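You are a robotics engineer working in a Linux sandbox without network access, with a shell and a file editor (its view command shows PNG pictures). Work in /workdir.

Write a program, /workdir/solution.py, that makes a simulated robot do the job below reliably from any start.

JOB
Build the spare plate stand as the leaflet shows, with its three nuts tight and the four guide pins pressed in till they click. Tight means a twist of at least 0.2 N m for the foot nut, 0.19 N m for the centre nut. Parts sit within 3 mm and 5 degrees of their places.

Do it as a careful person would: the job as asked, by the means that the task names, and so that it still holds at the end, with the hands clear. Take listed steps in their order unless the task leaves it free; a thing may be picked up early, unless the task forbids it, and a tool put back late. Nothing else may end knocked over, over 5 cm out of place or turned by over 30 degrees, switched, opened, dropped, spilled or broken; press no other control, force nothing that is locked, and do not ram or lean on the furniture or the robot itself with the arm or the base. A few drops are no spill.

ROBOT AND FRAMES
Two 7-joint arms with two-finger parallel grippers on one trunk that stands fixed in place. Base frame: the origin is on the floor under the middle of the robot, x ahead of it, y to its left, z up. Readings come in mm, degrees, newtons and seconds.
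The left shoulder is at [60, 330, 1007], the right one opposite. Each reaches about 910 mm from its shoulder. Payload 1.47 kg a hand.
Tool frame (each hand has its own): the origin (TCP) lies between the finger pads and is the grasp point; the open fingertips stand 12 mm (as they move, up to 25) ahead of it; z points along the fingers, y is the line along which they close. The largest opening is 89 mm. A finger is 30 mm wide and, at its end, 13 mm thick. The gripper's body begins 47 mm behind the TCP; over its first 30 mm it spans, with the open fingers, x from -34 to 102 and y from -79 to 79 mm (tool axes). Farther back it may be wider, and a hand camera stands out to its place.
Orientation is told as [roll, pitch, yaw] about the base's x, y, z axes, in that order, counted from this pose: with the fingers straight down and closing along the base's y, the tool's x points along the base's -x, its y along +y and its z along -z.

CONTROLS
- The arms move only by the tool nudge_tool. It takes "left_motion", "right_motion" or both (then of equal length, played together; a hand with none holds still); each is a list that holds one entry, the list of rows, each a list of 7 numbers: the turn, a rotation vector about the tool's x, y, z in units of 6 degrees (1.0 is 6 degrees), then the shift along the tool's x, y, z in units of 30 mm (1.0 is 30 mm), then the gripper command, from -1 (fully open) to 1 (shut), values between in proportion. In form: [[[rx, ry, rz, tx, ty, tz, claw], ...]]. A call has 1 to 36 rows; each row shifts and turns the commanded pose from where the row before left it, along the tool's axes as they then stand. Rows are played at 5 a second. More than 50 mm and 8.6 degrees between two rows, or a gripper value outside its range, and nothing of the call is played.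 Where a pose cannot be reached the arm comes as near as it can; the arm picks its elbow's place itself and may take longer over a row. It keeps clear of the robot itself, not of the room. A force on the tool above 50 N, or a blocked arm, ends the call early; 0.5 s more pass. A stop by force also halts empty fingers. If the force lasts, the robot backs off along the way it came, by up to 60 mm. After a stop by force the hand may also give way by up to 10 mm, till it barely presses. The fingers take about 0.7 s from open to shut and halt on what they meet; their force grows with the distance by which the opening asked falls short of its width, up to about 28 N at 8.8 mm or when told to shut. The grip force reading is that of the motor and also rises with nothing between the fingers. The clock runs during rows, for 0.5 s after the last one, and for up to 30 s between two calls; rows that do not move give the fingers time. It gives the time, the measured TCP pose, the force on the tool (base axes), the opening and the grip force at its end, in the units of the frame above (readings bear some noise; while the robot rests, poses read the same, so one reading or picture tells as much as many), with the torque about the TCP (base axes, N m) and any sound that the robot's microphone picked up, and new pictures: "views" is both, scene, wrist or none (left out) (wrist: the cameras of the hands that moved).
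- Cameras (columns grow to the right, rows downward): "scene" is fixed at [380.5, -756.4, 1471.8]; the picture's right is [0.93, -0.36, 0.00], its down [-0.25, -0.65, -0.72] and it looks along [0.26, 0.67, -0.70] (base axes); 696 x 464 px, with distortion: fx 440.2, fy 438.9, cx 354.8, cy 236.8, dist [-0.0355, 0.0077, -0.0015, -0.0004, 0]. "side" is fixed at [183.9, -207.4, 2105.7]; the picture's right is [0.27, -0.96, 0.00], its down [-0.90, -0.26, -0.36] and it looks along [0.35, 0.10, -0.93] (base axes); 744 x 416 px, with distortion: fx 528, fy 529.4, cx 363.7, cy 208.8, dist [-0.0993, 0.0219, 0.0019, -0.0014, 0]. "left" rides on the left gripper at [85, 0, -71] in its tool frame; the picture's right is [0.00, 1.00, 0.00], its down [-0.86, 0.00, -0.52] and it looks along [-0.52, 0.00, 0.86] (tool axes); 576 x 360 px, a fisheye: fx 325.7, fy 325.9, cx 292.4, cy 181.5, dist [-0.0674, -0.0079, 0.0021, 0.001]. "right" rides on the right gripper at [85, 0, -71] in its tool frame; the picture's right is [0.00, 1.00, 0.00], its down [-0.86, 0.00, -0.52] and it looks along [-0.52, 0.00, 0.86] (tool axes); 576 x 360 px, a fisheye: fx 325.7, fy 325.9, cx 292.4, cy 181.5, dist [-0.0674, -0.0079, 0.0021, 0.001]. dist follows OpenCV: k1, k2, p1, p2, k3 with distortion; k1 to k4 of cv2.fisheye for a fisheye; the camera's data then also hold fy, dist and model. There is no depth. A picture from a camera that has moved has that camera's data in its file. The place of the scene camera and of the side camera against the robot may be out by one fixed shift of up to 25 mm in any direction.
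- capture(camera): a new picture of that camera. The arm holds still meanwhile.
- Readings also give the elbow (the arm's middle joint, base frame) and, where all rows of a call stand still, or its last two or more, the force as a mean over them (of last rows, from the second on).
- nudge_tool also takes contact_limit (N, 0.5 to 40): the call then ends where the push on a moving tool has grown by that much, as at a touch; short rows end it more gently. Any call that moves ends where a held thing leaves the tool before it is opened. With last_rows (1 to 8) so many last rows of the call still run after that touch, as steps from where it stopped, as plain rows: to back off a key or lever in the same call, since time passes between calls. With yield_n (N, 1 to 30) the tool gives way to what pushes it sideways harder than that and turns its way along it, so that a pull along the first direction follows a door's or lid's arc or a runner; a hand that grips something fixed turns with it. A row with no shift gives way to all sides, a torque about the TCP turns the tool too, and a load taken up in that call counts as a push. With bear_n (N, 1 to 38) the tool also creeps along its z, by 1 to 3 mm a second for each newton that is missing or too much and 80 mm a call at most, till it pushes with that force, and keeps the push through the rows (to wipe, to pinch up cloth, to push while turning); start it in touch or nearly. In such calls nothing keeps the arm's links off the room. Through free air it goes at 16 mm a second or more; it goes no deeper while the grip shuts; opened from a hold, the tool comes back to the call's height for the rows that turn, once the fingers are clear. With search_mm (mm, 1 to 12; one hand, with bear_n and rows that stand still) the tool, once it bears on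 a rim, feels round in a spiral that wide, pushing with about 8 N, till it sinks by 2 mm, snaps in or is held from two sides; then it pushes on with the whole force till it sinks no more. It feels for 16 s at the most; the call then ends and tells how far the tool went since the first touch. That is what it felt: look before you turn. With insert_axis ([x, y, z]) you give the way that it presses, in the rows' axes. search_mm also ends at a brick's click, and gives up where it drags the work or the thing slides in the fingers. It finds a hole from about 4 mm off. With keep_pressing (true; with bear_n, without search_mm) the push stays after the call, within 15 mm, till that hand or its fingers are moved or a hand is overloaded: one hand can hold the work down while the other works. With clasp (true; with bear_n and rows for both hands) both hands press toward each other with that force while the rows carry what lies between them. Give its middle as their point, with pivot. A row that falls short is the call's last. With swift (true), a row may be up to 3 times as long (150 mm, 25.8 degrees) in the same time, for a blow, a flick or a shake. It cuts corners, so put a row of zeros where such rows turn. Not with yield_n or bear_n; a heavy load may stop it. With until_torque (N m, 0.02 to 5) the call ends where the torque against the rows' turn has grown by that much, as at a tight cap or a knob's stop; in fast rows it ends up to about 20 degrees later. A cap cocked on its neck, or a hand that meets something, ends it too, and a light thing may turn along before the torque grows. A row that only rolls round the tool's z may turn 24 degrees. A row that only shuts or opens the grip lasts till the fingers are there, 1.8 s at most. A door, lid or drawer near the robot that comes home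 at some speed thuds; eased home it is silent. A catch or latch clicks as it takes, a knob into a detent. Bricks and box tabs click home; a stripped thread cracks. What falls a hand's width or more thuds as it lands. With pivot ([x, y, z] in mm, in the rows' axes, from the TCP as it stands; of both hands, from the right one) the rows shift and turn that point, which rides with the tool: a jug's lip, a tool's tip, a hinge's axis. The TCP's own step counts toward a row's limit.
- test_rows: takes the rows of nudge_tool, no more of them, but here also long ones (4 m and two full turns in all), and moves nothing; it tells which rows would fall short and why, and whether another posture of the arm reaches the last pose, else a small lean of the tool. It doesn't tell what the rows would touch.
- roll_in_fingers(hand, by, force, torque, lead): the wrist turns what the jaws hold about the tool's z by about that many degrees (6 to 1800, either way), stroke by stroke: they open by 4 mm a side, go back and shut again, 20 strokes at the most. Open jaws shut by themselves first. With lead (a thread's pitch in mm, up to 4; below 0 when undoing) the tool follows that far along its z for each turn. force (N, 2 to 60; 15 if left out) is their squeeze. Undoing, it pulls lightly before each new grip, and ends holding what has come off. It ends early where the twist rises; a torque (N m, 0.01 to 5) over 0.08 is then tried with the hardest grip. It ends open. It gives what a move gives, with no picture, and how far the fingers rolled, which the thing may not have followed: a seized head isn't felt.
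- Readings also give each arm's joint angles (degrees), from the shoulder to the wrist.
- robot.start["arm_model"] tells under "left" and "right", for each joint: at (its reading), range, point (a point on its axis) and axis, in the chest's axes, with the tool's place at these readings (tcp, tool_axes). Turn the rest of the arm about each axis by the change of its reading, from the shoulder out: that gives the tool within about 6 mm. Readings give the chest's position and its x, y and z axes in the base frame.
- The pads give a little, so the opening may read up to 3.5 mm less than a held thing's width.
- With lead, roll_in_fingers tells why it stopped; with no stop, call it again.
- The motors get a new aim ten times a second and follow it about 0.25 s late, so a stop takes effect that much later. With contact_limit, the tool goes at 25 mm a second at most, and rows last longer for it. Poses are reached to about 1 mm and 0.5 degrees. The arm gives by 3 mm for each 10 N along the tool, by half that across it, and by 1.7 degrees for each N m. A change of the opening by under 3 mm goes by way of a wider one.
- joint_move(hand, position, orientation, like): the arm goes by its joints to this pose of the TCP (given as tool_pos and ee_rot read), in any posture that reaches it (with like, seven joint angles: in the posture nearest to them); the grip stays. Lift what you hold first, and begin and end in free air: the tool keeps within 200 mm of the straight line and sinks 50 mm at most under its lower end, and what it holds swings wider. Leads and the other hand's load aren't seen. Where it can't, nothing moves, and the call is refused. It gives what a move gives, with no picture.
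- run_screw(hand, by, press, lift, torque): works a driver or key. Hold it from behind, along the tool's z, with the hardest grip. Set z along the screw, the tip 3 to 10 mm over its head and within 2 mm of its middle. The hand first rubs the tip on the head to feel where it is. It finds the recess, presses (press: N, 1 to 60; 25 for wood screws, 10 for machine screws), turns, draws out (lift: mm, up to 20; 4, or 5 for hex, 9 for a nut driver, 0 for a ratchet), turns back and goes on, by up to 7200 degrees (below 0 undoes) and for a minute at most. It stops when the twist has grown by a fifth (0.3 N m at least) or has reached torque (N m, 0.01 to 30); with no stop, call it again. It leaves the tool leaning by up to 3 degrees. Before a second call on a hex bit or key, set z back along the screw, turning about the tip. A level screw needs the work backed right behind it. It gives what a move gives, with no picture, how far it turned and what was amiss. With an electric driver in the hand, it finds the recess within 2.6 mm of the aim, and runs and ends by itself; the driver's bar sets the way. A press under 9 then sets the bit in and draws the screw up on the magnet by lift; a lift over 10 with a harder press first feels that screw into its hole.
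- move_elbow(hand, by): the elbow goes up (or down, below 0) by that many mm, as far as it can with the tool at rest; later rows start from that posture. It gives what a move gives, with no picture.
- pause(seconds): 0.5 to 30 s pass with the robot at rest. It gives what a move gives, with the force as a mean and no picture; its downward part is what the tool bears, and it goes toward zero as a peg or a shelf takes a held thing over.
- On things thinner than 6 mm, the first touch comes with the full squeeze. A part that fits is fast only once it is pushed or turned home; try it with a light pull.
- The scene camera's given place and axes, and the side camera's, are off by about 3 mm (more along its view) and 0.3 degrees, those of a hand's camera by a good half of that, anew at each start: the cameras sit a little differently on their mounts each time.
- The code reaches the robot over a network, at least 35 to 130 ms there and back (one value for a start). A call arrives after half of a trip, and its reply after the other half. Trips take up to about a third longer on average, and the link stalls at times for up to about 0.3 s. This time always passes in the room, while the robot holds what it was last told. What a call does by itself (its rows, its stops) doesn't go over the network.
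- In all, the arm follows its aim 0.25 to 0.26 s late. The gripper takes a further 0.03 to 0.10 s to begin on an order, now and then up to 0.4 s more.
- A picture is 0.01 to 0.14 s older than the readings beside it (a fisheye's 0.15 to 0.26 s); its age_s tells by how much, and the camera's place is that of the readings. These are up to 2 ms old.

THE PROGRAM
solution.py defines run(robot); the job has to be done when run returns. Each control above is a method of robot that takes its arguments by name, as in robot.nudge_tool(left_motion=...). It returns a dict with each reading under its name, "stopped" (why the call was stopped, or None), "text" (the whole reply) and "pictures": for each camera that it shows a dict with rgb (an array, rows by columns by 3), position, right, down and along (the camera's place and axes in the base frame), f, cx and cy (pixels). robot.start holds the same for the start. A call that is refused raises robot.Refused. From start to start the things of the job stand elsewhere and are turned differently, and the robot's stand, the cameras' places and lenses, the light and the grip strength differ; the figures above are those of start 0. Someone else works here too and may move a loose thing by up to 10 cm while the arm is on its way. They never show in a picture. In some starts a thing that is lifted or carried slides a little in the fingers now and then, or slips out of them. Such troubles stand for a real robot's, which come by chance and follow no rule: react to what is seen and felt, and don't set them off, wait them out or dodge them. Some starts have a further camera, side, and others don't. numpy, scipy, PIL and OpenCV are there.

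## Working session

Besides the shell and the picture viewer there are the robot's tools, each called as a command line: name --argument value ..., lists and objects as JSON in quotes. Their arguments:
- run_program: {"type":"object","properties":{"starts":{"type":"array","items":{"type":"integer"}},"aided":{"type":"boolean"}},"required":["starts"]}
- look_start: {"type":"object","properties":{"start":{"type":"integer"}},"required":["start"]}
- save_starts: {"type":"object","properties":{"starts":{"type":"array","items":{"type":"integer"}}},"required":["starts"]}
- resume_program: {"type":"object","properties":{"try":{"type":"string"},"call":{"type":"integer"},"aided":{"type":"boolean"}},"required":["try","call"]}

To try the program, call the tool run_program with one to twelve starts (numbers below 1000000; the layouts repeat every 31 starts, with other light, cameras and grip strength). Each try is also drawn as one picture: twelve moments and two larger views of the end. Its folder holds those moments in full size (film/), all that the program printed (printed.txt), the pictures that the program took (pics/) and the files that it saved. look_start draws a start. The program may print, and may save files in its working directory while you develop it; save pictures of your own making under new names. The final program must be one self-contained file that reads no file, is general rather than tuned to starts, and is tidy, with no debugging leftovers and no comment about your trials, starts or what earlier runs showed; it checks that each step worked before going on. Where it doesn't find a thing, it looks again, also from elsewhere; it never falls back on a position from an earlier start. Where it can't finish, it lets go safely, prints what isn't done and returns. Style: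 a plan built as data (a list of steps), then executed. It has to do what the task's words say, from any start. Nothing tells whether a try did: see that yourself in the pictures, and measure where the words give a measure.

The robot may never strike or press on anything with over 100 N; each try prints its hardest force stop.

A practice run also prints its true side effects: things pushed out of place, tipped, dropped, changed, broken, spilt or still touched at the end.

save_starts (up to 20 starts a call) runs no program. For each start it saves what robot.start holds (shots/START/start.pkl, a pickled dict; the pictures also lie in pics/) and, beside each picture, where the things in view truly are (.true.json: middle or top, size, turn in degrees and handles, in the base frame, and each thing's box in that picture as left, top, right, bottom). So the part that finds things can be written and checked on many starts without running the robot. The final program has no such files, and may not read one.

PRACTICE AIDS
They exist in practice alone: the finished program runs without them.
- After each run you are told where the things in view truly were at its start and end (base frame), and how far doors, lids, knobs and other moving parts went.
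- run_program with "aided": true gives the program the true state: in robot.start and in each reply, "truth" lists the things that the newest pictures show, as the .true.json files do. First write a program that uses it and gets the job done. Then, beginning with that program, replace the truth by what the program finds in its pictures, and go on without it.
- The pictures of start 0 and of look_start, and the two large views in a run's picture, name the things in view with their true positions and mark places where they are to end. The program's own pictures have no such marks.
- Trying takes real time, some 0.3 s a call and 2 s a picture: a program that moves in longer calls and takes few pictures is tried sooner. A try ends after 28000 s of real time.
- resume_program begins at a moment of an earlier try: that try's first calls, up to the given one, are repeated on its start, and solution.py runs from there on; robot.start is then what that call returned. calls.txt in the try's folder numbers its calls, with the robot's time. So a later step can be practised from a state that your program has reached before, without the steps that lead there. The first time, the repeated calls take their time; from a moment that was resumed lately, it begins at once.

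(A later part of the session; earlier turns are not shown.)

```bash
cd /workdir; cat dev/src/g_job.py; cat dev/debug.py; cat dev/mk.py; cat dev/x3.py; cat dev/tr.sh
```

```text
# ---------------------------------------------------------------- the work

@dataclass(eq=False)
class Seat:
    """A part's place on its parent, the height above that at which the two meet, and that at which it rests when set down."""
    kind: Kind
    parent: Kind
    place: tuple
    entry: float
    proud: float = 0.0


HIGH_LOOKOUTS = ((620, 330), (620, -330), (560, 100), (560, -100), (700, 450), (700, -450))
LOOKOUTS = {"left": ((60, 340), (170, 220), (150, 20), (20, 130)), "right": ((20, -450), (0, -280), (110, -130))}
SLIDING, TURNING = (0.3, 0.5, 4, 0.3, 0.3, 0.7), (3, 0.5, 3, 0.5, 4, 1)
STROKE_LIFT, TIGHT = 3.0, 0.22
SCATTER = ((0, 0), (0, 0), (1.2, 0), (-1.2, 0), (0, 1.2), (0, -1.2))


class Job:
    def __init__(self, robot):
        self.arms = {hand: Arm(robot, hand) for hand in HANDS}
        self.arm, self.bench, self.seated = None, Bench(), {}
        self.load = self.grasp = self.last_seen = None

    # ---- getting about

    def use(self, hand):
        if self.arm and self.arm.hand != hand:
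            self.park()
        self.arm = self.arms[hand]
        return self.arm

    def park(self):
        self.arm.opening = OPEN
        self.travel(tool((400, 450 * side_of(self.arm.hand), 1080), 180))

    def travel(self, pose):
        arm, riding = self.arm, fingers(max(self.arm.opening, self.arm.width))
        if self.load:
            riding += self.load.kind.solids.at(inv(self.grasp))
        arm.follow(route(arm.hand, arm.pose, pose, riding, self.bench.obstacles(self.load)))

    def look_from(self, hand, pose):
        self.use(hand).opening = OPEN
        self.travel(within_reach(hand, [pose])[0])
        return self.arm.look()

    # ---- finding things

    @property
    def base(self):
        return self.bench.all(BASE)[0]

    def lookout(self, offset):
        return camera_pose(self.base.place + (*offset, 0), 400)

    def find_base(self):
        views = []
        for x, y in HIGH_LOOKOUTS:
            arm, pose = self.arms["left" if y > 0 else "right"], camera_pose((x, y, TABLE), 540)
            if len(views) < 2:
                arm.swing(pose)
                views.append(arm.look())
            else:
                views.append(self.look_from(arm.hand, pose))
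            if len(views) > 1:
                self.bench = Bench()
                self.bench.measure_room(views)
                self.bench.discover(views, [BASE])
                if self.bench.all(BASE):
                    return
        raise Trouble("the base is nowhere to be seen")

    def survey(self):
        """Looks over the whole table, checks each arm and its camera against the base, and finds all things."""
        views, base = [], self.base
        for hand, offsets in LOOKOUTS.items():
            side = side_of(hand)
            poses = [self.lookout(offset) for offset in offsets]
            poses += [camera_pose(base.place + (0, 30 * side, 13), 280, 180 + turn * side, pitch)
                      for turn, pitch in ((0, 5), (90, 15), (-90, 15))]
            own = [self.look_from(hand, pose) for pose in poses]
            mount, pose, support = calibrate(base.pose, own, Solids())
            if support < 0.5:
                raise Trouble(f"the {hand} camera does not show the base clearly")
            base.pose = base.pose if views else pose
            self.arm.mount, self.arm.offset = mount, self.arm.offset + base.place - pose[:3, 3]
            for view in own:
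                view.mount, view.given = mount, shifted(view.given, base.place - pose[:3, 3])
            views += own
        self.bench.discover(views, (COLUMN, CARRIER, SLIDE, HOLDER, REST, RAIL, FOOT_NUT, PIN, CENTRE_NUT))

    def search(self):
        """Looks again, from one place after another, for any part whose place is not known."""
        views = []
        places = [(hand, offset) for hand, offsets in LOOKOUTS.items() for offset in offsets]
        near = self.arm.pose[:2, 3] - self.base.place[:2]
        for hand, offset in sorted(places, key=lambda place: (self.arms[place[0]] is not self.arm, norm(place[1] - near))):
            if not self.bench.missing(PARTS):
                return
            views.append(self.look_from(hand, self.lookout(offset)))
            self.bench.review(views[-1])
            self.bench.discover(views, self.bench.missing(PARTS))

    # ---- picking up

    def approach(self, move):
        """Brings the open hand round the part. Returns False if things are no longer where the plan took them to be."""
        thing, arm = move.thing, self.use(move.hand)
        arm.opening = move.grip.opening
        self.travel(raised(thing.pose @ move.held, HOVER))
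        view = arm.look()
        if self.bench.review(view):
            return False
        pose, support = self.bench.fit(thing, [view], 6)
        if support < 0.5:
            self.bench.things.remove(thing)
            return False
        shift, thing.pose = np.abs(apply(pose, thing.kind.skin) - apply(thing.pose, thing.kind.skin)).max(), pose
        if shift > 4:
            return False
        target = thing.pose @ move.held
        for height in (HOVER / 2, 4):
            if arm.feel(raised(target, height), 8):
                raise Trouble(f"the hand met something on its way down to the {thing.kind.name}")
        arm.settle(target, 1.0)
        return True

    def take(self, move):
        """Shuts the hand on the part, lifts it a little and sees how it sits between the fingers."""
        thing, arm = move.thing, self.arm
        arm.grip(0)
        if not -5 < arm.width - move.grip.width < 2.5:
            self.bench.things.remove(thing)
            raise Trouble(f"the fingers did not get hold of the {thing.kind.name}")
        miss = inv(move.held) @ inv(thing.pose) @ arm.pose
        self.load, self.first_grasp = thing, move.held @ frame(miss[:3, 3] * (1, 0, 1), pitch=math.degrees(math.asin(miss[0, 2])))
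        self.check_load(arm.look())
        arm.go(raised(arm.pose, 25), 12)

    def see_load(self, view, guess):
        """The pose of the load in a view. It may have slid down between the fingers or, less likely, shifted and turned."""
        kind, others, pose = self.load.kind, self.bench.solids(self.load), self.arm.pose
        pivot = frame(apply(pose, (0, 0, 15)), tool_angles(pose)[0])
        fits = []
        for ahead, down, freedom, penalty in ((0, 0, SLIDING, 0), (0, 4, SLIDING, 0.01), (0, 9, SLIDING, 0.03),
                                              (0, 0, TURNING, 0.1), (4, 2, TURNING, 0.12), (-4, 2, TURNING, 0.12), (0, -5, TURNING, 0.12)):
            start = pivot @ frame((ahead, 0, -down)) @ inv(pivot) @ guess
            found, support = refine(kind, start, [view], others, freedom, (12, 8, 5, 3, 2, 2), pivot)
            fits.append((found, support - penalty))
        return max(fits, key=lambda fit: fit[1])

    def check_load(self, view):
        self.load.pose, support = self.see_load(view, self.arm.pose @ inv(self.first_grasp))
        self.grasp = inv(self.load.pose) @ self.arm.pose

    # ---- setting down

    def take_aim(self, parent):
        """Sees in one picture how the load sits in the hand and where its parent stands."""
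        view = self.arm.look()
        self.check_load(view)
        if parent.kind is not BASE:
            parent.pose, _ = refine(parent.kind, parent.pose, [view], self.bench.solids(parent), (1, 1, 0.3, 0.05, 0.05, 1), (6, 4, 3, 2, 2))

    def let_go(self, opening, rise):
        arm = self.arm
        thing, self.load = self.load, None
        thing.pose = arm.pose @ inv(self.grasp)
        arm.grip(opening)
        top = apply(thing.pose, thing.kind.skin)[:, 2].max()
        arm.go(raised(arm.pose, max(rise, top + 38 - arm.pose[2, 3])))

    def set_aside(self, move):
        arm, thing = self.arm, self.load
        self.travel(raised(move.goal, 25) @ self.grasp)
        self.check_load(arm.look())
        arm.go(raised(move.goal, 8) @ self.grasp)
        arm.feel(raised(move.goal, -3) @ self.grasp, 4)
        self.let_go(move.grip.opening, HOVER)
        thing.pose = move.goal

    def set_in(self, move, seat):
        arm, thing, parent = self.arm, self.load, self.bench.all(seat.parent)[0]
        inside = inv(parent.pose) @ move.goal

        def over(height, offset=(0, 0)):
            return shifted(parent.pose @ inside, (*offset, height)) @ self.grasp

        def height():
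            return (arm.pose @ inv(self.grasp) - parent.pose @ inside)[2, 3]

        self.travel(over(seat.entry + 22))
        self.take_aim(parent)
        for offset in SCATTER:
            arm.go(over(seat.entry + 9))
            self.take_aim(parent)
            arm.settle(over(seat.entry + 4, offset), 0.7, inv(self.grasp)[:3, 3])
            note("error", (arm.pose @ inv(self.grasp) - parent.pose @ inside)[:3, 3])
            arm.feel(over(max(seat.entry - 7, seat.proud - 3), offset), 8)
            note("height", height())
            for _ in range(6):
                before = height()
                if not seat.proud + 1 < before < seat.entry - 2.5:
                    break
                arm.feel(raised(arm.pose, seat.proud - 3 - before), 10)
                note("height", height())
                if height() > before - 0.5:
                    break
            if height() < seat.proud + 2:
                self.let_go(move.grip.opening, seat.entry + 20)
                thing.pose, thing.loose, self.seated[seat] = raised(parent.pose @ inside, seat.proud), False, thing
                view = arm.look()
                thing.pose, support = refine(thing.kind, thing.pose, [view], self.bench.solids(thing), (1, 1, 0.3, 0.05, 0.05, 1), (6, 4, 3, 2, 2))
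                return
        raise Trouble(f"the {thing.kind.name} does not go into its place")

    def carry_out(self, move, seat=None):
        if self.approach(move):
            self.take(move)
            if move.purpose == "fit":
                self.set_in(move, seat)
            else:
                self.set_aside(move)

    def recover(self):
        """After trouble: puts down what the hand still holds and gets clear."""
        arm = self.arm
        if self.load and arm.width < 5:
            self.bench.things.remove(self.load)
            self.load = None
            note("DROP", [(t["name"], t["centre"], t["tilt"]) for t in (arm.look(), DEV["truth"])[1] or []])
        if self.load:
            raise RuntimeError("holding")
        arm.go(raised(arm.pose, 30))

    # ---- the steps

    def place_of(self, seat):
        return self.bench.all(seat.parent)[0].pose @ frame(seat.place)

    def fit(self, seat):
        for _ in range(8):
            self.search()
            move = plan_move(self.bench, self.bench.all(seat.kind, loose=True), self.place_of(seat), seat.entry + 20)
            if move is None:
                raise Trouble(f"no {seat.kind.name} can be reached")
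            self.carry_out(move, seat)
            if seat in self.seated:
                return
        raise Trouble(f"the {seat.kind.name} is still not in its place")

    def tighten(self, seat):
        """Turns a nut down stroke by stroke. Once it resists, goes on in small steps until the twist reads high enough."""
        nut, place = self.seated[seat], self.place_of(seat)
        hand, grip, first, last = plan_strokes(self.bench, seat.kind, place, nut)
        arm, axis = self.use(hand), place[:3, 3]

        def sweep(start, end, step):
            return [frame(axis + (0, 0, STROKE_LIFT), yaw) @ grip.pose
                    for yaw in np.linspace(start, end, math.ceil(abs(start - end) / step) + 1)]

        stroke = sweep(first, last, 8)
        arm.opening = grip.opening
        self.travel(raised(stroke[0], 25))
        arm.feel(stroke[0], 8)
        turns, resists, firm = 0.0, False, 0
        while firm < 3:
            if turns > seat.proud + 4:
                raise Trouble(f"the {seat.kind.name} does not get tight")
            if resists:
                arm.grip(0)
                twists = []
                for pose in sweep(first, last, 5)[1:13]:
                    arm.go(pose)
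                    twists.append(arm.torque_about(axis))
                note("twists", np.array(twists))
                firm, resists = firm + sum(twist > TIGHT for twist in twists), max(twists) > 0.15
            else:
                resists = arm.play(stroke[:1] + stroke, [grip.opening] + [0] * len(stroke), until_torque=0.22)
                resists = resists or arm.torque_about(axis) > 0.12 or turns > seat.proud + 1
            here = first + wrap(tool_angles(arm.pose)[0] - first)
            turns += max(first - here, 10) / 360
            back = [arm.pose] + (sweep(here, first, 8)[1:] if firm < 3 else [])
            arm.play(back, [grip.opening] * len(back))
        nut.pose = place
        arm.go(raised(arm.pose, 30))

    def press(self, seat):
        pin, place = self.seated[seat], self.place_of(seat)
        top = place[:3, 3] + (0, 0, PIN.height + fingertip(0))
        hand, pose = min(((hand, tool(top, outward(hand, top))) for hand in HANDS), key=lambda way: Posture(*way).strain[0] - (self.arm.hand == way[0]))
        pose = pose @ frame((0, 5, 0))
        arm = self.use(hand)
        arm.opening = 0
        self.travel(raised(pose, 20))
        arm.settle(raised(pose, 10), 1)
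        for limit in (5, 10, 15, 20, 25, 30, 35):
            arm.feel(raised(pose, -8), limit)
            note("press", limit, (arm.pose - pose)[:3, 3], arm.force, arm.reply["text"][-200:].split("\n")[-1])
            if "click" in arm.reply["text"]:
                note(arm.reply["text"], list(arm.reply))
                break
            arm.go(raised(arm.pose, 3))
        arm.go(raised(pose, 25))
        pin.pose = place


COLUMN_SEAT = Seat(COLUMN, BASE, (0, 0, 13), 21)
FOOT_NUT_SEATS = [Seat(FOOT_NUT, BASE, (x, y, 19), 15, 6) for x, y in pair(78)]
SLIDE_SEAT = Seat(SLIDE, COLUMN, (0, 0, 81), 55)
CARRIER_SEAT = Seat(CARRIER, SLIDE, (0, 0, 68), 23)
CENTRE_NUT_SEAT = Seat(CENTRE_NUT, SLIDE, (0, 0, 78), 13, 5)
RAIL_SEATS = [Seat(RAIL, CARRIER, (0, y, 10), 7) for y in (31.5, -31.5)]
PIN_SEATS = [Seat(PIN, CARRIER, (x, y, 2), 8, 3) for x, y in corners(62, 50)]

PLAN = [
    ("find the base", Job.find_base),
    ("find the parts", Job.survey),
    ("set the column on the base", Job.fit, COLUMN_SEAT),
    ("put on a foot nut", Job.fit, FOOT_NUT_SEATS[0]),
    ("tighten a foot nut", Job.tighten, FOOT_NUT_SEATS[0]),
    ("put on a foot nut", Job.fit, FOOT_NUT_SEATS[1]),
    ("tighten a foot nut", Job.tighten, FOOT_NUT_SEATS[1]),
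    ("put the slide in the column", Job.fit, SLIDE_SEAT),
    ("lay the carrier on the slide", Job.fit, CARRIER_SEAT),
    ("put on the centre nut", Job.fit, CENTRE_NUT_SEAT),
    ("tighten the centre nut", Job.tighten, CENTRE_NUT_SEAT),
    ("lay a rail", Job.fit, RAIL_SEATS[0]),
    ("lay a rail", Job.fit, RAIL_SEATS[1]),
    *(step for seat in PIN_SEATS for step in (("put in a pin", Job.fit, seat), ("press a pin home", Job.press, seat))),
]


def run(robot):
    job = Job(robot)
    for title, action, *details in PLAN:
        for _ in range(3):
            try:
                action(job, *details)
                break
            except Trouble as trouble:
                print(f"{title}: {trouble}")
                job.recover()
        else:
            return


# ======== dev only
import pickle, time, base64, zlib, traceback, sys
np.set_printoptions(precision=2, suppress=True, linewidth=200)
LOG = []
DEV = dict(calls=CALL0, job=None, t=0, truth={})
def note(*a):
    print(f"  [{DEV['calls']} {DEV['t']:.0f}]", *[np.round(x, 2) if isinstance(x, (float, np.ndarray)) else x for x in a], flush=True)
def six(P):
    return np.r_[P[:3, 3], Rotation.from_matrix(P[:3, :3]).as_euler('xyz', degrees=True)]
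class Spy:
    def __init__(s, robot): s.r = robot; s.start = robot.start; s.Refused = robot.Refused
    def __getattr__(s, name):
        def call(**k):
            r = getattr(s.r, name)(**k); DEV['calls'] += 1; DEV['t'] = r.get('time', DEV['t']) or DEV['t']
            h = 'left' if 'left_motion' in k else 'right' if 'right_motion' in k else k.get('hand') or (DEV['job'].arm.hand if DEV['job'].arm else 'left')
            if name == 'capture':
                DEV['pic'] = r['pictures'][k['camera']]; DEV['truth'] = r.get('truth')
            else:
                extra = [l[:160] for l in r['text'].split('\n') if l and not l.startswith(('left_', 'right_', 'time', 'chest', 'left joints', 'right joints', 'stopped in', 'stops so far'))]
                opts = {a: b for a, b in k.items() if 'motion' not in a and a not in ('hand', 'like', 'position', 'orientation')}
                n = len(k[h + '_motion'][0]) if name == 'nudge_tool' else ''
                msg = f"{name[:5]} {h[0]}{n} {opts or ''} {r[h + '_tool_pos']} {r[h + '_ee_rot']} F{r[h + '_ft_force']} T{r[h + '_torque']} w{r[h + '_gripper_width']} {r[h + '_finger_force']} {(r['stopped'] or '').replace('stopped in ', 'STOP ').replace(' hand', '').replace('the force on the tool changed by as much as was asked', 'contact').replace('; the commanded pose is now the measured one', '')[:170]} {extra or ''}"
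                CALLS.write(f"{DEV['calls']} {DEV['t']} {msg}\n"); CALLS.flush()
            return r
        return call
CALLS = open('trace.txt', 'w')
_print = print
def print(*a, **k):
    k.pop('flush', None); _print(*a, **k, file=CALLS); CALLS.flush()
    if not (a and str(a[0]).startswith('  [')): _print(*a, **k)
_look = Arm.look
def look(self):
    v = _look(self); j = DEV['job']
    LOG.append(dict(call=DEV['calls'], hand=self.hand, pic=DEV['pic'], pose=self.pose, width=self.width, mount=self.mount, offset=self.offset, truth=DEV['truth'], by=sys._getframe(1).f_code.co_name,
                    things=[(t.kind.name, t.pose.copy(), t.loose, t is j.load) for t in j.bench.things]))
    return v
Arm.look = look
_refine = refine
def refine(kind, pose, views, *a, **k):
    P, s = _refine(kind, pose, views, *a, **k)
    who = sys._getframe(1).f_code.co_name; who2 = sys._getframe(2).f_code.co_name
    if who2 != 'discover' and who != 'see_load' and who2 != 'see_load':
        ref = k.get('pivot', frame(pose[:3, 3])); ref = frame(pose[:3, 3]) @ np.block([[ref[:3, :3], np.zeros((3, 1))], [np.zeros((1, 3)), np.ones((1, 1))]])
        note('fit', who2, who, kind.name, six(P), 'change', six(inv(ref) @ P @ inv(pose) @ ref), 'sup', float(s))
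        if LOG: LOG[-1].setdefault('fits', []).append((kind.name, pose.copy(), P.copy(), s, who))
    return P, s
_see = Job.see_load
def see_load(self, view, guess, *a, **k):
    P, s = _see(self, view, guess, *a, **k); ref = frame(guess[:3, 3], tool_angles(self.arm.pose)[0])
    tr = [(t['centre'], t['yaw'], t['tilt']) for t in DEV['truth'] or [] if t['name'].split()[-1] == self.load.kind.name.split()[-1] and norm(np.array(t['centre']) - apply(P, (0, 0, self.load.kind.height / 2))) < 25]
    note('load', self.load.kind.name, six(P), 'change', six(inv(ref) @ P @ inv(guess) @ ref), 'sup', float(s), 'mid', apply(P, (0, 0, self.load.kind.height / 2)), *tr)
    LOG[-1].setdefault('fits', []).append((self.load.kind.name, guess.copy(), P.copy(), s, 'load'))
    return P, s
Job.see_load = see_load
_plan_move = plan_move
def plan_move(*a, **k):
    t = time.process_time(); m = _plan_move(*a, **k)
    if m: note('plan', m.purpose, m.hand, m.thing.kind.name, six(m.thing.pose), 'lean', tool_angles(m.grip.pose)[1], 'cost', float(m.cost), 'goal', m.goal[:3, 3], 'cpu', time.process_time() - t)
    return m
KINDS = {k.name: k for k in globals().values() if isinstance(k, Kind)}
def seats(): return list({id(d): d for st in FULL_PLAN for d in st[2:] if isinstance(d, Seat)}.values())
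def freeze(job):
    b = job.bench
    return dict(things=[(t.kind.name, t.pose, t.loose) for t in b.things], room=(b.room.poses, b.room.halves, b.room.rounds), xs=b.xs, ys=b.ys,
                seated={(s.kind.name, s.place): b.things.index(t) for s, t in job.seated.items() if t in b.things}, arm=job.arm and job.arm.hand,
                arms={h: (a.opening, a.mount, a.offset) for h, a in job.arms.items()})
def thaw(job, d):
    b = job.bench; b.things = [Thing(KINDS[n], p, l) for n, p, l in d['things']]; b.room = Solids(*d['room']); b.xs, b.ys = d['xs'], d['ys']
    job.seated = {s: b.things[d['seated'][s.kind.name, s.place]] for s in seats() if (s.kind.name, s.place) in d['seated']}
    job.arm = job.arms.get(d['arm'])
    for h, a in job.arms.items(): a.opening, a.mount, a.offset = d['arms'][h]
FULL_PLAN = list(PLAN); STATES = {}
def wrapped(i, title, action):
    def f(job, *d):
        print(f"STEP {i} call {DEV['calls']} t {DEV['t']:.0f} real {time.time() - T0:.0f} {title}", flush=True) if VERBOSE else note(f'STEP {i} {title}')
        STATES.setdefault(i, (DEV['calls'], freeze(job))); pickle.dump(STATES, open('states.pkl', 'wb'))
        action(job, *d)
        if i == 1:
            for t in job.bench.things: note(t.kind.name, six(t.pose))
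            note('mounts', *[np.r_[six(a.mount), a.offset] for a in job.arms.values()])
    return f
PLAN = [(st[0], wrapped(i, st[0], st[1]), *st[2:]) for i, st in enumerate(PLAN) if i not in SKIP and FIRST <= i < (LAST or 99)]
_init = Job.__init__
def init(self, robot):
    _init(self, robot); DEV['job'] = self
    if STATE: thaw(self, pickle.loads(zlib.decompress(base64.b64decode(STATE))))
Job.__init__ = init
_run = run
def run(robot):
    global T0
    T0 = time.time()
    try:
        (EXPERIMENT if 'EXPERIMENT' in globals() else _run)(Spy(robot))
    except Exception:
        print(traceback.format_exc()[-500:])
    print(f"END call {DEV['calls']} t {DEV['t']:.0f} real {time.time() - T0:.0f} cpu {time.process_time():.0f}")
    try: STATES['end'] = (DEV['calls'], freeze(DEV['job'])); pickle.dump(STATES, open('states.pkl', 'wb'))
    except Exception: pass
    for e in LOG: e['pic'] = dict(e['pic'], rgb=cv2.imencode('.png', np.asarray(e['pic']['rgb'], np.uint8))[1])
    pickle.dump(LOG, open('views.pkl', 'wb'))
# usage: mk.py [final] | [from=RUN:STEP] [last=N] [exp=file] [quiet]
import sys,pickle,base64,zlib
sys.path.insert(0,'/workdir/dev')
from load import source
a=dict(x.split('=') if '=' in x else (x,1) for x in sys.argv[1:])
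s=source()
if 'final' not in a:
    first,state,call=0,'',0
    if 'from' in a:
        run,step=a['from'].split(':'); step=step if step=='end' else int(step)
        call,d=pickle.load(open(f'/workdir/runs/{run}/states.pkl','rb'))[step]; first=int(a.get('first',0 if step=='end' else step))
        state=base64.b64encode(zlib.compress(pickle.dumps(d))).decode(); print('resume',run,'call',call)
    s+=f"\n\nSKIP=[{a.get('skip','')}]\nFIRST,LAST,CALL0,STATE,VERBOSE={first},{a.get('last')},{call},'{state}',{'quiet' not in a}\n"+open('/workdir/dev/debug.py').read()
    if 'exp' in a: s+=open(a['exp']).read()
open('/workdir/solution.py','w').write(s); compile(s,'solution.py','exec')

def set_in_x(self, move, seat):
    arm, thing, parent = self.arm, self.load, self.bench.all(seat.parent)[0]
    inside = inv(parent.pose) @ move.goal
    def over(height, offset=(0, 0, 0)):
        g = parent.pose @ inside
        return turned(shifted(g, (*offset[:2], height)), g[:3, 3], offset[2]) @ self.grasp
    def err():
        return six(inv(parent.pose @ inside) @ arm.pose @ inv(self.grasp))[[3, 4, 5]], (arm.pose @ inv(self.grasp) - parent.pose @ inside)[:3, 3]
    def down(): return (-arm.pose[2, :3]).round(4).tolist()
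    self.travel(over(seat.entry + 22)); self.take_aim(parent)
    for offset in TESTS[seat.kind.name]:
        arm.go(over(seat.entry + 9)); self.take_aim(parent)
        arm.settle(over(seat.entry + 4, offset), 0.7, inv(self.grasp)[:3, 3])
        note('TEST', seat.kind.name, offset, *err())
        arm.feel(over(max(seat.entry - 7, seat.proud - 1), offset), 5)
        note('felt', *err(), arm.force)
        if err()[1][2] > max(seat.proud + 1.5, seat.entry - 9):
            t = DEV['t']
            arm.play([arm.pose] * 2, bear_n=7 if seat.kind is PIN else 10, search_mm=4, insert_axis=down())
            note('searched', DEV['t'] - t, *err(), arm.force, [l for l in arm.reply['text'].split('\n') if not l.startswith(('left', 'right', 'time', 'chest'))])
        arm.play([arm.pose], yield_n=1)
        note('yielded', *err(), arm.force)
        arm.play(line(arm.hand, arm.pose, raised(arm.pose, seat.entry + 9 - err()[1][2]), 6), yield_n=3)
        note('out', *err(), arm.force)
    set_in_0(self, move, seat)
set_in_0 = Job.set_in
Job.set_in = set_in_x
TESTS = {'slide': [(3, 0, 0), (0, 2.5, 0), (-2, -2, 2), (0, 0, -3)], 'carrier': [(3, 0, 0), (0, 2.5, 0), (0, 0, 3.5)],
         'centre nut': [(2.5, 0, 0), (0, -3, 0), (-2, 2, 0)], 'rail': [(2.5, 0, 0), (0, 2.5, 0), (0, 0, 2)], 'guide pin': [(2.5, 0, 0), (0, -3, 0), (-2, 2, 0)],
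         'column': [(3, 0, 0), (0, 3, 0), (0, 0, 2)], 'foot nut': [(2.5, 0, 0), (0, -3, 0), (-2, 2, 0)]}
#!/bin/bash
# tr.sh RUN FROMSTEP [TOSTEP] : compact trace
awk -v a="STEP $2 " -v b="STEP $3 " 'index($0,a){p=1} index($0,b){if(p)exit} p' /workdir/runs/$1/trace.txt | sed -E "s/\{'seconds': 0.5\} //; s/\{'contact_limit': ([0-9]+)\}/c\1/; s/\{'until_torque': ([0-9.]+)\}/u/; s/ +/ /g; s/\[ /[/g; s/, / /g; s/nudge //" | cut -c1-${W:-200}
```

```bash
cd /workdir; grep "TEST\|felt\|searched\|yielded\|out \|height\|load " runs/019_start45/trace.txt | cut -c1-330
```

```text
  [56 116] load column [733.61  85.94 740.71   0.09  -0.09 175.6 ] change [ 0.36 -0.19  0.71 -0.21 -0.08 -0.24] sup 0.9 mid [733.73  86.04 808.71] ([734.0, 86.0, 808.0], -4.0, 0)
  [60 123] load column [530.08 -74.52 795.96   0.15   0.03  90.25] change [ 0.38 -0.55  0.06 -0.14 -0.06  0.21] sup 0.93 mid [530.25 -74.48 863.96] ([530.0, -74.0, 864.0], -90.0, 0)
  [63 126] load column [529.2  -75.35 782.82   0.07   0.    89.68] change [ 0.15 -0.19  0.12 -0.13  0.    0.11] sup 0.9 mid [529.28 -75.35 850.82] ([529.0, -75.0, 851.0], -90.0, 0)
  [66 129] TEST column (3, 0, 0) [0.16 0.   0.26] [ 3.3  -0.01 25.22]
  [67 130] felt [0.26 0.1  0.04] [ 1.7  -0.4  19.63] [-1.1 -2.1 -4.4]
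  [68 140] searched 9.6 [-1.31  0.81  0.22] [-0.53 -0.27  1.18] [ 0.6 -1.2 -2.8] ['the left tool went since the first touch: [-6.2, 1.1, 0.2]', 'stopped in row 2 (left hand): it sank and bears again, or is held from two sides; the commanded pose is now the measured one']
  [69 141] yielded [-1.31  0.81  0.22] [-0.43 -0.17  1.18] [ 0.8 -2.5 -2.9]
  [70 142] out [-1.21  0.91  0.3 ] [-1.12 -0.36 30.48] [-0.5  0.4 -5.7]
  [73 145] load column [529.75 -75.98 782.12  -0.05   0.09  89.6 ] change [ 0.51 -0.34 -0.79 -0.25 -0.21  0.04] sup 0.84 mid [529.69 -75.88 850.12] ([530.0, -76.0, 851.0], -90.0, 0)
  [75 148] TEST column (0, 3, 0) [-0.05  0.09  0.2 ] [-0.46  2.86 24.62]
  [76 149] felt [-0.05 -0.21 -0.2 ] [-0.77  3.25 20.31] [ 0.  -0.9 -4.1]
  [77 167] searched 18.6 [ 0.24 -0.51  0.14] [-1.14  0.54 -1.69] [1.9 0.1 2.6] ['the left tool went since the first touch: [-0.5, -1.9, -1.7]']
  [78 168] yielded [ 0.24 -0.51  0.14] [-1.14  0.54 -1.69] [ 2.6 -0.9  2.5]
  [79 170] out [ 0.24 -0.61  0.14] [-2.44  1.03 26.31] [-0.3 -0.4 -4.5]
  [82 172] load column [531.04 -75.27 783.16   0.12   0.32  90.58] change [-0.08 -0.7  -0.35 -0.18  0.02  0.23] sup 0.78 mid [531.17 -74.89 851.16] ([531.0, -74.0, 852.0], -90.0, 1)
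  [84 174] TEST column (0, 0, 2) [0.12 0.02 2.07] [-0.05  0.07 25.65]
  [85 176] felt [-0.18 -0.08  1.83] [ 1.21  0.48 19.05] [ 1.4  0.6 -4.9]
  [86 181] searched 5.6 [1.1  4.02 1.8 ] [ 1.85  3.31 10.23] [1.1 2.8 2.9] ['the left tool went since the first touch: [2.6, 11.0, -8.8]']
  [87 182] yielded [1.1  4.02 1.8 ] [ 1.85  3.31 10.23] [0.2 2.8 2.2]
  [88 184] out [0.81 3.72 1.25] [ 1.12  2.42 28.38] [ 0.2  1.2 -4.5]
  [91 186] load column [529.22 -77.86 797.16   0.03   2.58  89.87] change [-3.06 -0.5   1.16 -0.36  2.48  0.15] sup 0.8 mid [529.26 -74.8  865.09] ([529.0, -75.0, 865.0], -90.0, 3)
  [94 188] load column [530.36 -75.52 782.83  -0.18   0.01  89.81] change [-3.08 -0.44  0.88 -0.38  2.51  0.03] sup 0.79 mid [530.14 -75.51 850.83] ([530.0, -75.0, 851.0], -90.0, 1)
  [98 193] height 14.63
  [99 194] height 0.13
  [113 216] load foot nut [ 598.89 -306.04  740.     -0.15   -0.22    0.14] change [ 0.02 -0.46  0.   -0.02  0.05  0.05] sup 0.96 mid [ 598.85 -306.02  748.  ] ([598.0, -306.0, 748.0], 14.0, 0)
  [117 224] load foot nut [531.4    3.81 795.82   0.16   0.11  44.58] change [-0.01 -0.44 -0.38 -0.    0.03  0.04] sup 0.86 mid [531.42   3.8  803.82] ([531.0, 4.0, 804.0], 59.0, 1)
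  [120 226] load foot nut [530.95   3.34 782.69   0.04  -0.17  44.97] change [ 0.   -0.35 -0.41 -0.01  0.05  0.04] sup 0.82 mid [530.94   3.32 790.69] ([531.0, 3.0, 791.0], 59.0, 0)
  [121 228] TEST foot nut (2.5, 0, 0) [ 0.04 -0.17  0.06] [ 2.3  -0.11 18.59]
  [122 229] felt [0.03 0.24 0.17] [ 1.85 -0.77 14.  ] [ 0.4 -0.1 -0.9]
  [123 232] searched 3.1 [0.1  0.31 0.04] [0.49 0.23 5.5 ] [ 0.   0.3 -0.5] ['the right tool went since the first touch: [-1.2, 0.1, -7.7]', 'stopped in row 2 (right hand): it sank and bears again, or is held from two sides; the commanded pose is now the measured one']
  [124 233] yielded [0.1  0.31 0.04] [0.49 0.23 5.5 ] [0.5 0.6 0.3]
  [125 234] out [0.03 0.24 0.07] [ 1.14  0.93 24.  ] [ 0.2 -0.4  0.4]
  [128 236] load foot nut [530.75   2.91 783.12   0.02   0.23  44.98] change [-0.02 -0.39 -0.38  0.02  0.06  0.04] sup 0.92 mid [530.78   2.93 791.12] ([530.0, 3.0, 791.0], 59.0, 0)
  [129 238] TEST foot nut (0, -3, 0) [-0.24 -0.18  0.03] [-0.24 -3.19 18.72]
  [130 239] felt [-0.24 -0.18  0.03] [-0.54 -3.19 14.52] [0.5 0.2 0.6]
  [131 242] searched 2.8 [ 0.32 -0.61  0.09] [ 0.11 -0.21  5.6 ] [0.5 0.6 0.3] ['the right tool went since the first touch: [0.2, 2.3, -8.8]', 'stopped in row 2 (right hand): it sank and bears again, or is held from two sides; the commanded pose is now the measured one']
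  [132 243] yielded [ 0.32 -0.61  0.09] [ 0.11 -0.21  5.6 ] [-0.3 -0.2  0.2]
  [133 244] out [ 0.32 -0.61  0.09] [ 0.91 -0.41 24.1 ] [ 0.3  0.9 -1. ]
  [136 246] load foot nut [529.75   3.42 782.87   0.08   0.07  45.01] change [-0.03 -0.44 -0.33 -0.01  0.01  0.04] sup 0.92 mid [529.77   3.42 790.87] ([529.0, 4.0, 791.0], 58.0, 1)
  [137 248] TEST foot nut (-2, 2, 0) [-0.06  0.07  0.14] [-2.14  2.21 18.98]
  [138 249] felt [0.08 0.07 0.11] [-1.8   2.27 14.17] [ 0.3  0.4 -0.1]
  [139 253] searched 4.0 [-0.4  -0.26 -0.  ] [-0.19  0.01  4.67] [2.  0.9 2.1] ['the right tool went since the first touch: [1.0, -2.7, -9.2]', 'stopped in row 2 (right hand): it sank and bears again, or is held from two sides; the commanded pose is now the measured one']
  [140 253] yielded [-0.4  -0.26 -0.  ] [-0.19  0.01  4.67] [ 1.2 -0.4  0.5]
  [141 255] out [-0.4  -0.26 -0.  ] [ 0.31  0.11 23.67] [-0.1  0.6 -0.3]
  [144 257] load foot nut [530.33   2.83 797.07  -0.25  -0.03  44.88] change [-0.04 -0.21  0.57  0.01  0.04  0.02] sup 0.88 mid [530.31   2.85 805.07] ([530.0, 3.0, 805.0], 58.0, 0)
  [147 260] load foot nut [530.22   2.47 782.98   0.25  -0.24  44.95] change [-0.02 -0.52  0.39 -0.01  0.05  0.05] sup 0.9 mid [530.22   2.42 790.98] ([530.0, 3.0, 791.0], 58.0, 0)
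  [150 263] height 7.58
  [151 264] height 5.68
  [165 286] load slide [573.02 203.33 739.24   0.41  -0.11 108.2 ] change [ 0.36  0.04 -0.76  0.01 -0.12  0.1 ] sup 0.7 mid [573.36 203.35 784.74] ([574.0, 202.0, 786.0], 108.0, 0)
  [169 292] load slide [531.11 -74.96 910.9   -0.11   0.1   89.7 ] change [ 0.22  0.03 -0.5  -0.01 -0.    0.1 ] sup 0.74 mid [531.02 -74.88 956.4 ] ([531.0, -76.0, 957.0], 90.0, 1)
  [172 295] load slide [530.42 -74.34 898.05  -0.1    0.12  89.69] change [ 0.14  0.02 -0.75 -0.    0.02  0.09] sup 0.74 mid [530.34 -74.24 943.55] ([530.0, -76.0, 944.0], 90.0, 1)
  [175 299] TEST slide (3, 0, 0) [-0.1   0.11 -0.19] [ 3.27 -0.72 58.69]
  [176 300] felt [-0.    0.11 -0.09] [ 2.83 -0.32 53.99] [ 0.1 -0.1 -1.8]
  [177 307] searched 7.3 [ 0.3  -0.29 -0.08] [-0.5   1.35 -1.21] [-0.7 -0.4 -2.4] ['the left tool went since the first touch: [-2.9, 1.4, -55.2]', 'stopped in row 2 (left hand): it sank and bears again, or is held from two sides; the commanded pose is now the measured one']
  [178 308] yielded [ 0.3  -0.19 -0.08] [-0.3   1.11 -1.11] [-0.5 -0.1 -3.4]
  [179 311] out [ 0.3  -0.19 -0.18] [ 0.    0.61 63.89] [ 0.3  0.  -2.7]
  [182 313] load slide [530.57 -74.41 898.1    0.1    0.38  89.56] change [ 0.15 -0.12 -0.7  -0.    0.08 -0.14] sup 0.74 mid [530.65 -74.11 943.6 ] ([530.0, -76.0, 945.0], 90.0, 1)
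  [183 315] TEST slide (0, 2.5, 0) [-0.3   0.17  0.22] [ 0.32  2.3  58.74]
  [184 316] felt [-0.1  -0.13  0.12] [-0.47  2.12 48.03] [ 0.1 -1.  -2.9]
  [185 336] searched 20.0 [-0.1  -0.13  0.52] [ 0.53  2.02 -3.87] [-2.1  3.7  4.6] ['the left tool went since the first touch: [0.8, -0.5, -2.7]']
  [186 337] yielded [-0.1  -0.13  0.52] [ 0.53  1.92 -3.87] [-1.6  4.   5.5]
  [187 340] out [-0.   -0.23  0.62] [-0.01 -0.93 60.73] [-0.1  0.4 -3.7]
  [190 342] load slide [530.15 -74.59 900.3   -0.02  -0.53  90.02] change [ 0.28 -0.25  1.9  -0.02 -0.13 -0.08] sup 0.74 mid [530.13 -75.01 945.8 ] ([530.0, -77.0, 947.0], 90.0, 0)
  [191 344] TEST slide (-2, -2, 2) [-0.12 -0.04  1.62] [-2.19 -2.67 59.11]
  [192 345] felt [-0.12 -0.04  2.22] [-1.99 -1.37 53.61] [ 0.3 -0.2 -1.4]
  [193 352] searched 6.9 [-0.42  1.16  1.32] [ 0.07  0.49 48.14] [-0.2  0.9 -2. ] ['the left tool went since the first touch: [1.7, 3.8, -5.8]', 'stopped in row 2 (left hand): it sank and bears again, or is held from two sides; the commanded pose is now the measured one']
  [194 353] yielded [-0.42  1.26  1.32] [ 0.07  0.15 48.74] [-0.6 -0.4 -2.6]
  [195 354] out [-0.32  1.26  1.32] [ 0.03  0.65 63.84] [-0.2  0.4 -2. ]
  [198 356] load slide [529.14 -81.2  898.23   0.18   6.61  90.34] change [-5.34 -0.    2.43  0.18  6.31  0.03] sup 0.71 mid [529.24 -75.96 943.43] ([529.0, -78.0, 945.0], 90.0, 8)
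  [201 360] TEST slide (0, 0, -3) [ 0.08  0.3  -3.04] [ 0.12  0.28 58.34]
  [202 361] felt [ 0.08  0.   -2.94] [-0.36  0.19 52.66] [ 0.2 -0.9 -2.4]
  [203 372] searched 11.3 [-0.32 -1.5  -0.08] [ 0.13 14.95 18.26] [ 0.  -0.5 -1.5] ['the left tool went since the first touch: [0.1, 12.6, -34.4]', 'stopped in row 2 (left hand): it sank and bears again, or is held from two sides; the commanded pose is now the measured one']
  [204 373] yielded [-0.32 -1.5  -0.08] [ 0.13 15.05 18.46] [ 0.8 -0.2 -1.8]
  [205 375] out [-0.32 -1.5  -0.08] [ 0.23 15.15 63.46] [ 0.   0.1 -3.6]
  [208 378] load slide [530.2  -68.86 905.8   -0.29  -6.11  89.32] change [ 0.01 -0.09 -4.32  0.01 -0.01 -0.08] sup 0.22 mid [529.91 -73.7  951.04] ([530.0, -79.0, 965.0], 89.0, 25)
  [211 381] load slide [529.62 -74.25 889.7    0.12  -0.14  89.48] change [  0.04  -0.17 -11.8    0.02  -0.04  -0.02] sup 0.25 mid [529.72 -74.37 935.2 ] ([530.0, -79.0, 957.0], 90.0, 31)
  [214 384] height 47.19
  [215 387] height 17.78
  [216 388] height 6.28
  [217 389] height 4.58
  [218 391] height 4.49
  [221 393] load slide [530.62 -75.06 897.44  -0.31   0.15  89.18] change [ -0.08   0.1  -12.56  -0.01   0.04  -0.12] sup 0.15 mid [530.37 -74.94 942.94]
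  [225 398] height 47.32
  [226 400] height 5.22
  [227 402] height 5.12
  [230 404] load slide [530.23 -77.13 906.89  -0.11   0.53  89.12] change [-0.08 -0.41 -3.02 -0.01  0.03  0.12] sup 0.33 mid [530.15 -76.71 952.39] ([530.0, -78.0, 964.0], 89.0, 19)
  [233 408] height 47.26
  [234 410] height 24.35
  [235 411] height 14.76
  [236 413] height 13.46
  [237 414] height 13.36
  [240 416] load slide [530.71 -76.79 884.75  -0.08   0.44  89.08] change [ -0.09   0.02 -15.85   0.02   0.04  -0.02] sup 0.22 mid [530.65 -76.44 930.25]
  [243 420] height 47.72
  [244 423] height 1.22
  [245 424] height 1.22
  [259 446] load carrier [ 494.8  -324.72  751.5    -0.1    -0.13   94.84] change [ 0.06  0.51  0.68 -0.    0.08  0.13] sup 0.76 mid [ 494.78 -324.74  760.  ] ([494.0, -324.0, 760.0], -85.0, 0)
  [263 456] load carrier [530.97 -73.28 954.76   0.17  -0.2  -90.39] change [-0.13 -0.27  1.74 -0.03 -0.09 -0.08] sup 0.78 mid [530.95 -73.25 963.26] ([531.0, -73.0, 964.0], 90.0, 1)
  [266 459] load carrier [532.66 -71.92 943.53   0.85  -5.07 -90.05] change [ 0.17  0.05  6.9   0.05 -5.76 -0.05] sup 0.43 mid [532.53 -71.17 952.  ] ([532.0, -69.0, 962.0], 90.0, 14)
  [269 462] TEST carrier (3, 0, 0) [-0.14  0.03  0.35] [ 2.52  0.81 25.61]
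  [270 464] felt [-0.04 -0.07  0.34] [ 4.06 -0.42 22.31] [-1.9  0.4 -3.4]
  [271 481] searched 17.5 [0.06 0.23 2.23] [ 3.72 -0.32 15.32] [-2.5 -0.8  4.1] ['the right tool went since the first touch: [-0.5, -0.5, -2.3]']
  [272 482] yielded [0.06 0.23 2.23] [ 3.92 -0.32 15.42] [-2.4 -0.4  4.4]
  [273 483] out [ 0.06 -0.07  2.23] [ 2.92 -1.12 27.91] [-1.8  0.1 -2.6]
  [276 485] load carrier [532.   -73.38 915.1    0.3    5.88 -90.26] change [ -0.11   0.09 -11.69   0.     0.09   0.15] sup 0.11 mid [531.95 -74.25 923.55]
  [277 487] TEST carrier (0, 2.5, 0) [-0.2   0.19 -0.25] [-0.16  2.3  27.05]
  [278 488] felt [-0.2   0.09  0.35] [-0.16  2.23 16.15] [ 0.5  1.3 -3.2]
  [279 507] searched 18.4 [-0.21  0.09 -1.15] [-1.28  9.73 -8.35] [-2.3  0.9  4.6] ['the right tool went since the first touch: [-1.5, 6.9, -5.1]']
  [280 508] yielded [-0.21  0.09 -1.05] [-1.18  9.73 -8.35] [-2.   0.1  4.8]
  [281 510] out [-0.21 -0.11 -1.25] [-0.38  7.3  28.35] [-0.8  0.3 -3.6]
  [284 512] load carrier [531.13 -73.23 940.38   0.     0.37 -90.66] change [ 0.04 -0.02 -5.65  0.   -0.02  0.04] sup 0.11 mid [531.13 -73.29 948.88]
  [286 514] TEST carrier (0, 0, 3.5) [ 0.21 -0.22  3.64] [ 0.42  0.22 26.95]
  [287 515] felt [0.21 0.28 3.54] [ 0.01 -0.31 17.25] [ 1.3  0.  -2.2]
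  [288 534] searched 18.8 [-0.09  0.58  3.94] [ 5.63  4.54 -0.55] [-3.5  7.1  5.2] ['the right tool went since the first touch: [5.3, 3.9, -1.5]']
  [289 535] yielded [0.01 0.58 3.94] [ 5.79  4.35 -0.45] [-4.3  8.4  5.2]
  [290 537] out [-0.39  0.38  3.64] [ 9.38 -6.77 24.55] [-0.9 -0.3 -6.7]
  [293 539] load carrier [531.44 -75.01 953.4    0.05  -0.05 -89.14] change [-0.06 -0.15 -0.82 -0.05 -0.04  0.66] sup 0.09 mid [531.44 -75.01 961.9 ]
  [296 542] load carrier [531.27 -74.75 934.82   0.07   0.27 -90.79] change [-0.08 -0.03 -1.01 -0.03 -0.02  0.21] sup 0.09 mid [531.26 -74.79 943.32]
  [300 547] height 25.98
  [303 548] load carrier [531.07 -73.79 933.18   0.15   0.19 -89.54] change [-0.09 -0.27 -1.44 -0.05 -0.01  0.67] sup 0.11 mid [531.05 -73.82 941.68]
  [306 552] height 25.65
  [309 554] load carrier [531.11 -74.4  932.48  -0.05   0.1  -90.24] change [-0.02 -0.24 -3.24 -0.05  0.    0.66] sup 0.12 mid [531.12 -74.42 940.98]
  [311 557] height 23.45
  [314 559] load carrier [531.26 -74.99 933.36   0.36  -0.11 -90.65] change [-0.02 -0.17 -3.56 -0.04 -0.01  0.55] sup 0.09 mid [531.21 -74.98 941.86]
  [316 562] height 22.53
  [319 564] load carrier [530.77 -75.31 935.6    0.16   0.07 -90.72] change [-0.01 -0.17 -1.92 -0.04 -0.03  0.38] sup 0.09 mid [530.75 -75.32 944.1 ]
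  [321 568] height 25.17
  [324 570] load carrier [531.73 -74.54 931.03  -0.23   0.18 -90.5 ] change [-0.03 -0.14 -4.89 -0.03 -0.01  0.3 ] sup 0.1 mid [531.76 -74.57 939.53]
  [328 574] height 19.9
  [329 575] height 8.0
  [330 577] height 7.7
```

```bash
cd /workdir; grep "TEST\|felt\|searched\|yielded\|out \|height\|load " runs/019_start47/trace.txt | cut -c1-330 | head -70
```

```text
  [56 113] load column [674.34 237.92 740.45  -0.17  -0.09 176.94] change [-0.08  0.21  0.45  0.02 -0.09 -0.3 ] sup 0.85 mid [674.43 237.7  808.45] ([675.0, 238.0, 808.0], -3.0, 0)
  [60 120] load column [ 581.03 -123.78  795.84   -0.2     0.18   89.76] change [-0.05  0.65  0.43  0.1  -0.12 -0.39] sup 0.87 mid [ 580.79 -123.57  863.84] ([581.0, -124.0, 863.0], -90.0, 0)
  [63 123] load column [ 577.55 -124.53  783.15    0.15   -0.34   89.73] change [-0.47  0.56  0.65  0.05 -0.24 -0.36] sup 0.8 mid [ 577.73 -124.93  851.15] ([578.0, -125.0, 851.0], -90.0, 0)
  [65 125] TEST column (3, 0, 0) [-0.14 -0.04 -0.13] [ 2.95  0.49 24.75]
  [66 126] felt [ 0.64  0.16 -0.17] [ 1.33 -0.8  19.57] [-0.4  0.  -4.4]
  [67 144] searched 17.3 [-1.72  1.85 -1.05] [-0.41 -2.23  1.22] [-0.5 -1.   0.3] ['the left tool went since the first touch: [-5.8, 2.2, 0.0]', 'stopped in row 2 (left hand): it sank and bears again, or is held from two sides; the commanded pose is now the measured one']
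  [68 144] yielded [-1.72  1.85 -1.05] [-0.41 -2.23  1.22] [-0.4 -0.9 -1.3]
  [69 146] out [-1.92  1.75 -1.21] [ 0.16 -1.75 29.62] [ 0.7 -0.4 -5.3]
  [72 148] load column [ 579.62 -122.42  783.09   -0.34   -1.65   90.34] change [ 1.8  -0.03  0.98 -0.24 -2.05  0.02] sup 0.73 mid [ 579.23 -124.38  851.07] ([580.0, -124.0, 851.0], -89.0, 2)
  [73 149] TEST column (0, 3, 0) [ 0.05 -0.05 -0.15] [-0.42  2.89 25.44]
  [74 150] felt [-0.04 -0.15 -0.23] [-0.83  2.38 21.54] [ 0.6 -0.6 -4.5]
  [75 169] searched 18.6 [1.13 0.15 1.12] [ 0.69 -0.45  0.48] [-3.1 -5.2  3.5] ['the left tool went since the first touch: [2.7, -1.2, -0.9]']
  [76 170] yielded [1.13 0.15 1.12] [ 0.69 -0.45  0.48] [-3.6 -5.7  4.5]
  [77 171] out [ 1.33 -0.14  2.97] [ 4.    5.63 22.48] [-1.9 -0.2 -4.8]
  [80 174] load column [ 580.65 -128.67  786.74   -0.39    2.96   89.27] change [-3.31  0.14  1.36 -0.39  1.26 -0.62] sup 0.79 mid [ 580.22 -125.14  854.65] ([581.0, -125.0, 854.0], -90.0, 3)
  [82 176] TEST column (0, 0, 2) [ 0.13 -0.13  1.89] [ 0.52  0.04 25.29]
  [83 178] felt [ 0.03 -0.03  1.8 ] [ 0.92  0.86 21.69] [ 1.8  0.5 -3.3]
  [84 184] searched 6.4 [0.98 2.98 0.55] [ 1.2   4.47 12.18] [ 0.5  1.5 -0.8] ['the left tool went since the first touch: [1.7, 10.1, -9.2]', 'stopped in row 2 (left hand): it sank and bears again, or is held from two sides; the commanded pose is now the measured one']
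  [85 185] yielded [1.08 2.88 0.53] [ 1.01  4.36 12.47] [ 0.1  0.6 -2.4]
  [86 186] out [1.08 2.68 0.53] [ 0.9   4.55 29.75] [ 0.3 -0.2 -5.2]
  [89 189] load column [ 582.15 -129.81  796.17    0.12    3.4    90.44] change [-8.3  -0.14  1.37 -0.27  4.4  -0.1 ] sup 0.81 mid [ 582.27 -125.77  864.05] ([583.0, -125.0, 863.0], -89.0, 4)
  [92 191] load column [ 578.53 -124.95  782.99   -0.07   -0.06   89.9 ] change [-8.34  0.18  0.73 -0.27  4.45 -0.28] sup 0.8 mid [ 578.45 -125.01  850.99] ([579.0, -125.0, 850.0], -90.0, 0)
  [96 196] height 27.39
  [99 197] load column [ 578.9  -115.44  770.8     0.46   -4.69   89.96] change [ -0.02   0.21 -11.07   0.06  -0.09  -0.17] sup 0.39 mid [ 579.44 -121.    838.57] ([579.0, -124.0, 823.0], -90.0, 0)
  [103 202] height 25.98
  [106 204] load column [ 579.32 -123.82  776.83   -0.11   -0.08   90.04] change [  0.13  -0.23 -15.57  -0.02  -0.08  -0.08] sup 0.51 mid [ 579.19 -123.92  844.83] ([579.0, -125.0, 823.0], -90.0, 0)
  [110 208] height 21.64
  [113 210] load column [ 580.22 -124.49  782.59   -0.04    0.06   90.07] change [  0.05  -0.32 -13.82  -0.04  -0.04  -0.03] sup 0.4 mid [ 580.18 -124.42  850.59] ([580.0, -126.0, 828.0], -90.0, 0)
  [117 214] height 23.29
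  [120 216] load column [ 577.83 -124.51  779.74    0.37   -0.53   89.81] change [ -0.23  -0.   -14.76   0.07   0.07  -0.03] sup 0.37 mid [ 578.27 -125.15  847.73] ([579.0, -126.0, 826.0], -90.0, 1)
  [124 220] height 22.45
  [127 222] load column [ 579.81 -123.76  785.17   -0.47   -1.95   89.79] change [-0.89  0.24 -5.53  0.02 -1.55 -0.2 ] sup 0.38 mid [ 579.24 -126.07  853.13]
  [131 226] height 22.66
```

```bash
cd /workdir; ls runs; grep -il "left the\|leaves\|thud" runs/*/trace.txt; grep -i "thud\|no longer\|slipped\|left the" runs/*/trace.txt | cut -c1-330 | head -40
```

```text
003_start6
004_start6
005_start6
006_start6
007_start6
008_start6
009_start6
010_start0
010_start11
010_start28
010_start4
011_start25
011_start9
012_start1
012_start11
012_start2
013_start11
014_start11
014_start14
014_start15
014_start16
015_start14
016_start14
017_start11
017_start14
017_start16
018_start14
019_start45
019_start47
runs/012_start1/trace.txt
runs/012_start11/trace.txt
runs/014_start11/trace.txt
runs/014_start16/trace.txt
runs/018_start14/trace.txt
runs/012_start1/trace.txt:58 121.4 nudge l14  [581.7, -72.9, 920.3] [0.2, 0.3, 90.2] F[0.5, -0.6, 0.2] T[0.02, 0.0, -0.01] w0.4 16.8 stopped in row 14 (left hand): the held thing left the tool; the commanded pose is now the measured one 
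runs/012_start1/trace.txt:<run_path>.Trouble: the left arm was stopped: stopped in row 14 (left hand): the held thing left the tool; the commanded pose is now the measured one
runs/012_start11/trace.txt:191 269.7 nudge l36  [565.3, -4.4, 951.5] [0.9, -24.9, -168.2] F[0.1, -1.1, 0.1] T[0.04, -0.02, -0.03] w0.0 18.0 stopped in row 21 (left hand): the held thing left the tool; the commanded pose is now the measured one ['heard: thud']
runs/012_start11/trace.txt:<run_path>.Trouble: the left arm was stopped: stopped in row 21 (left hand): the held thing left the tool; the commanded pose is now the measured one
runs/014_start11/trace.txt:73 133.1 nudge l17  [534.1, 248.2, 886.4] [0.6, -18.0, 165.2] F[-0.2, -0.1, -6.5] T[-0.01, -0.04, 0.02] w42.5 9.6 stopped in row 17 (left hand): the held thing left the tool; the commanded pose is now the measured one 
runs/014_start11/trace.txt:put on a foot nut: the left arm was stopped in row 17 (left hand): the held thing left the tool; the commanded pose is now the measured one
runs/014_start16/trace.txt:72 137.6 nudge l27  [639.0, 110.0, 852.1] [0.4, -17.4, -119.8] F[-0.6, 0.2, -2.7] T[0.15, 0.01, -0.01] w44.0 13.9 stopped in row 27 (left hand): the held thing left the tool; the commanded pose is now the measured one 
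runs/014_start16/trace.txt:put on a foot nut: the left arm was stopped in row 27 (left hand): the held thing left the tool; the commanded pose is now the measured one
runs/018_start14/trace.txt:213 433.2 nudge r15  [536.4, -8.9, 1004.0] [0.4, 10.3, -87.3] F[0.7, -0.5, 1.1] T[0.04, 0.02, 0.02] w0.0 22.9 STOP row 14 (right): the held thing left the tool ['heard: thud']
runs/018_start14/trace.txt:lay a rail: the right arm was stopped in row 14 (right hand): the held thing left the tool; the commanded pose is now the measured one
runs/018_start14/trace.txt:300 549.8 nudge l1  [586.0, -143.0, 953.3] [0.1, 16.4, 148.9] F[0.7, 0.0, -0.1] T[0.0, 0.0, 0.0] w25.6 0.0  ['heard: thud']
```

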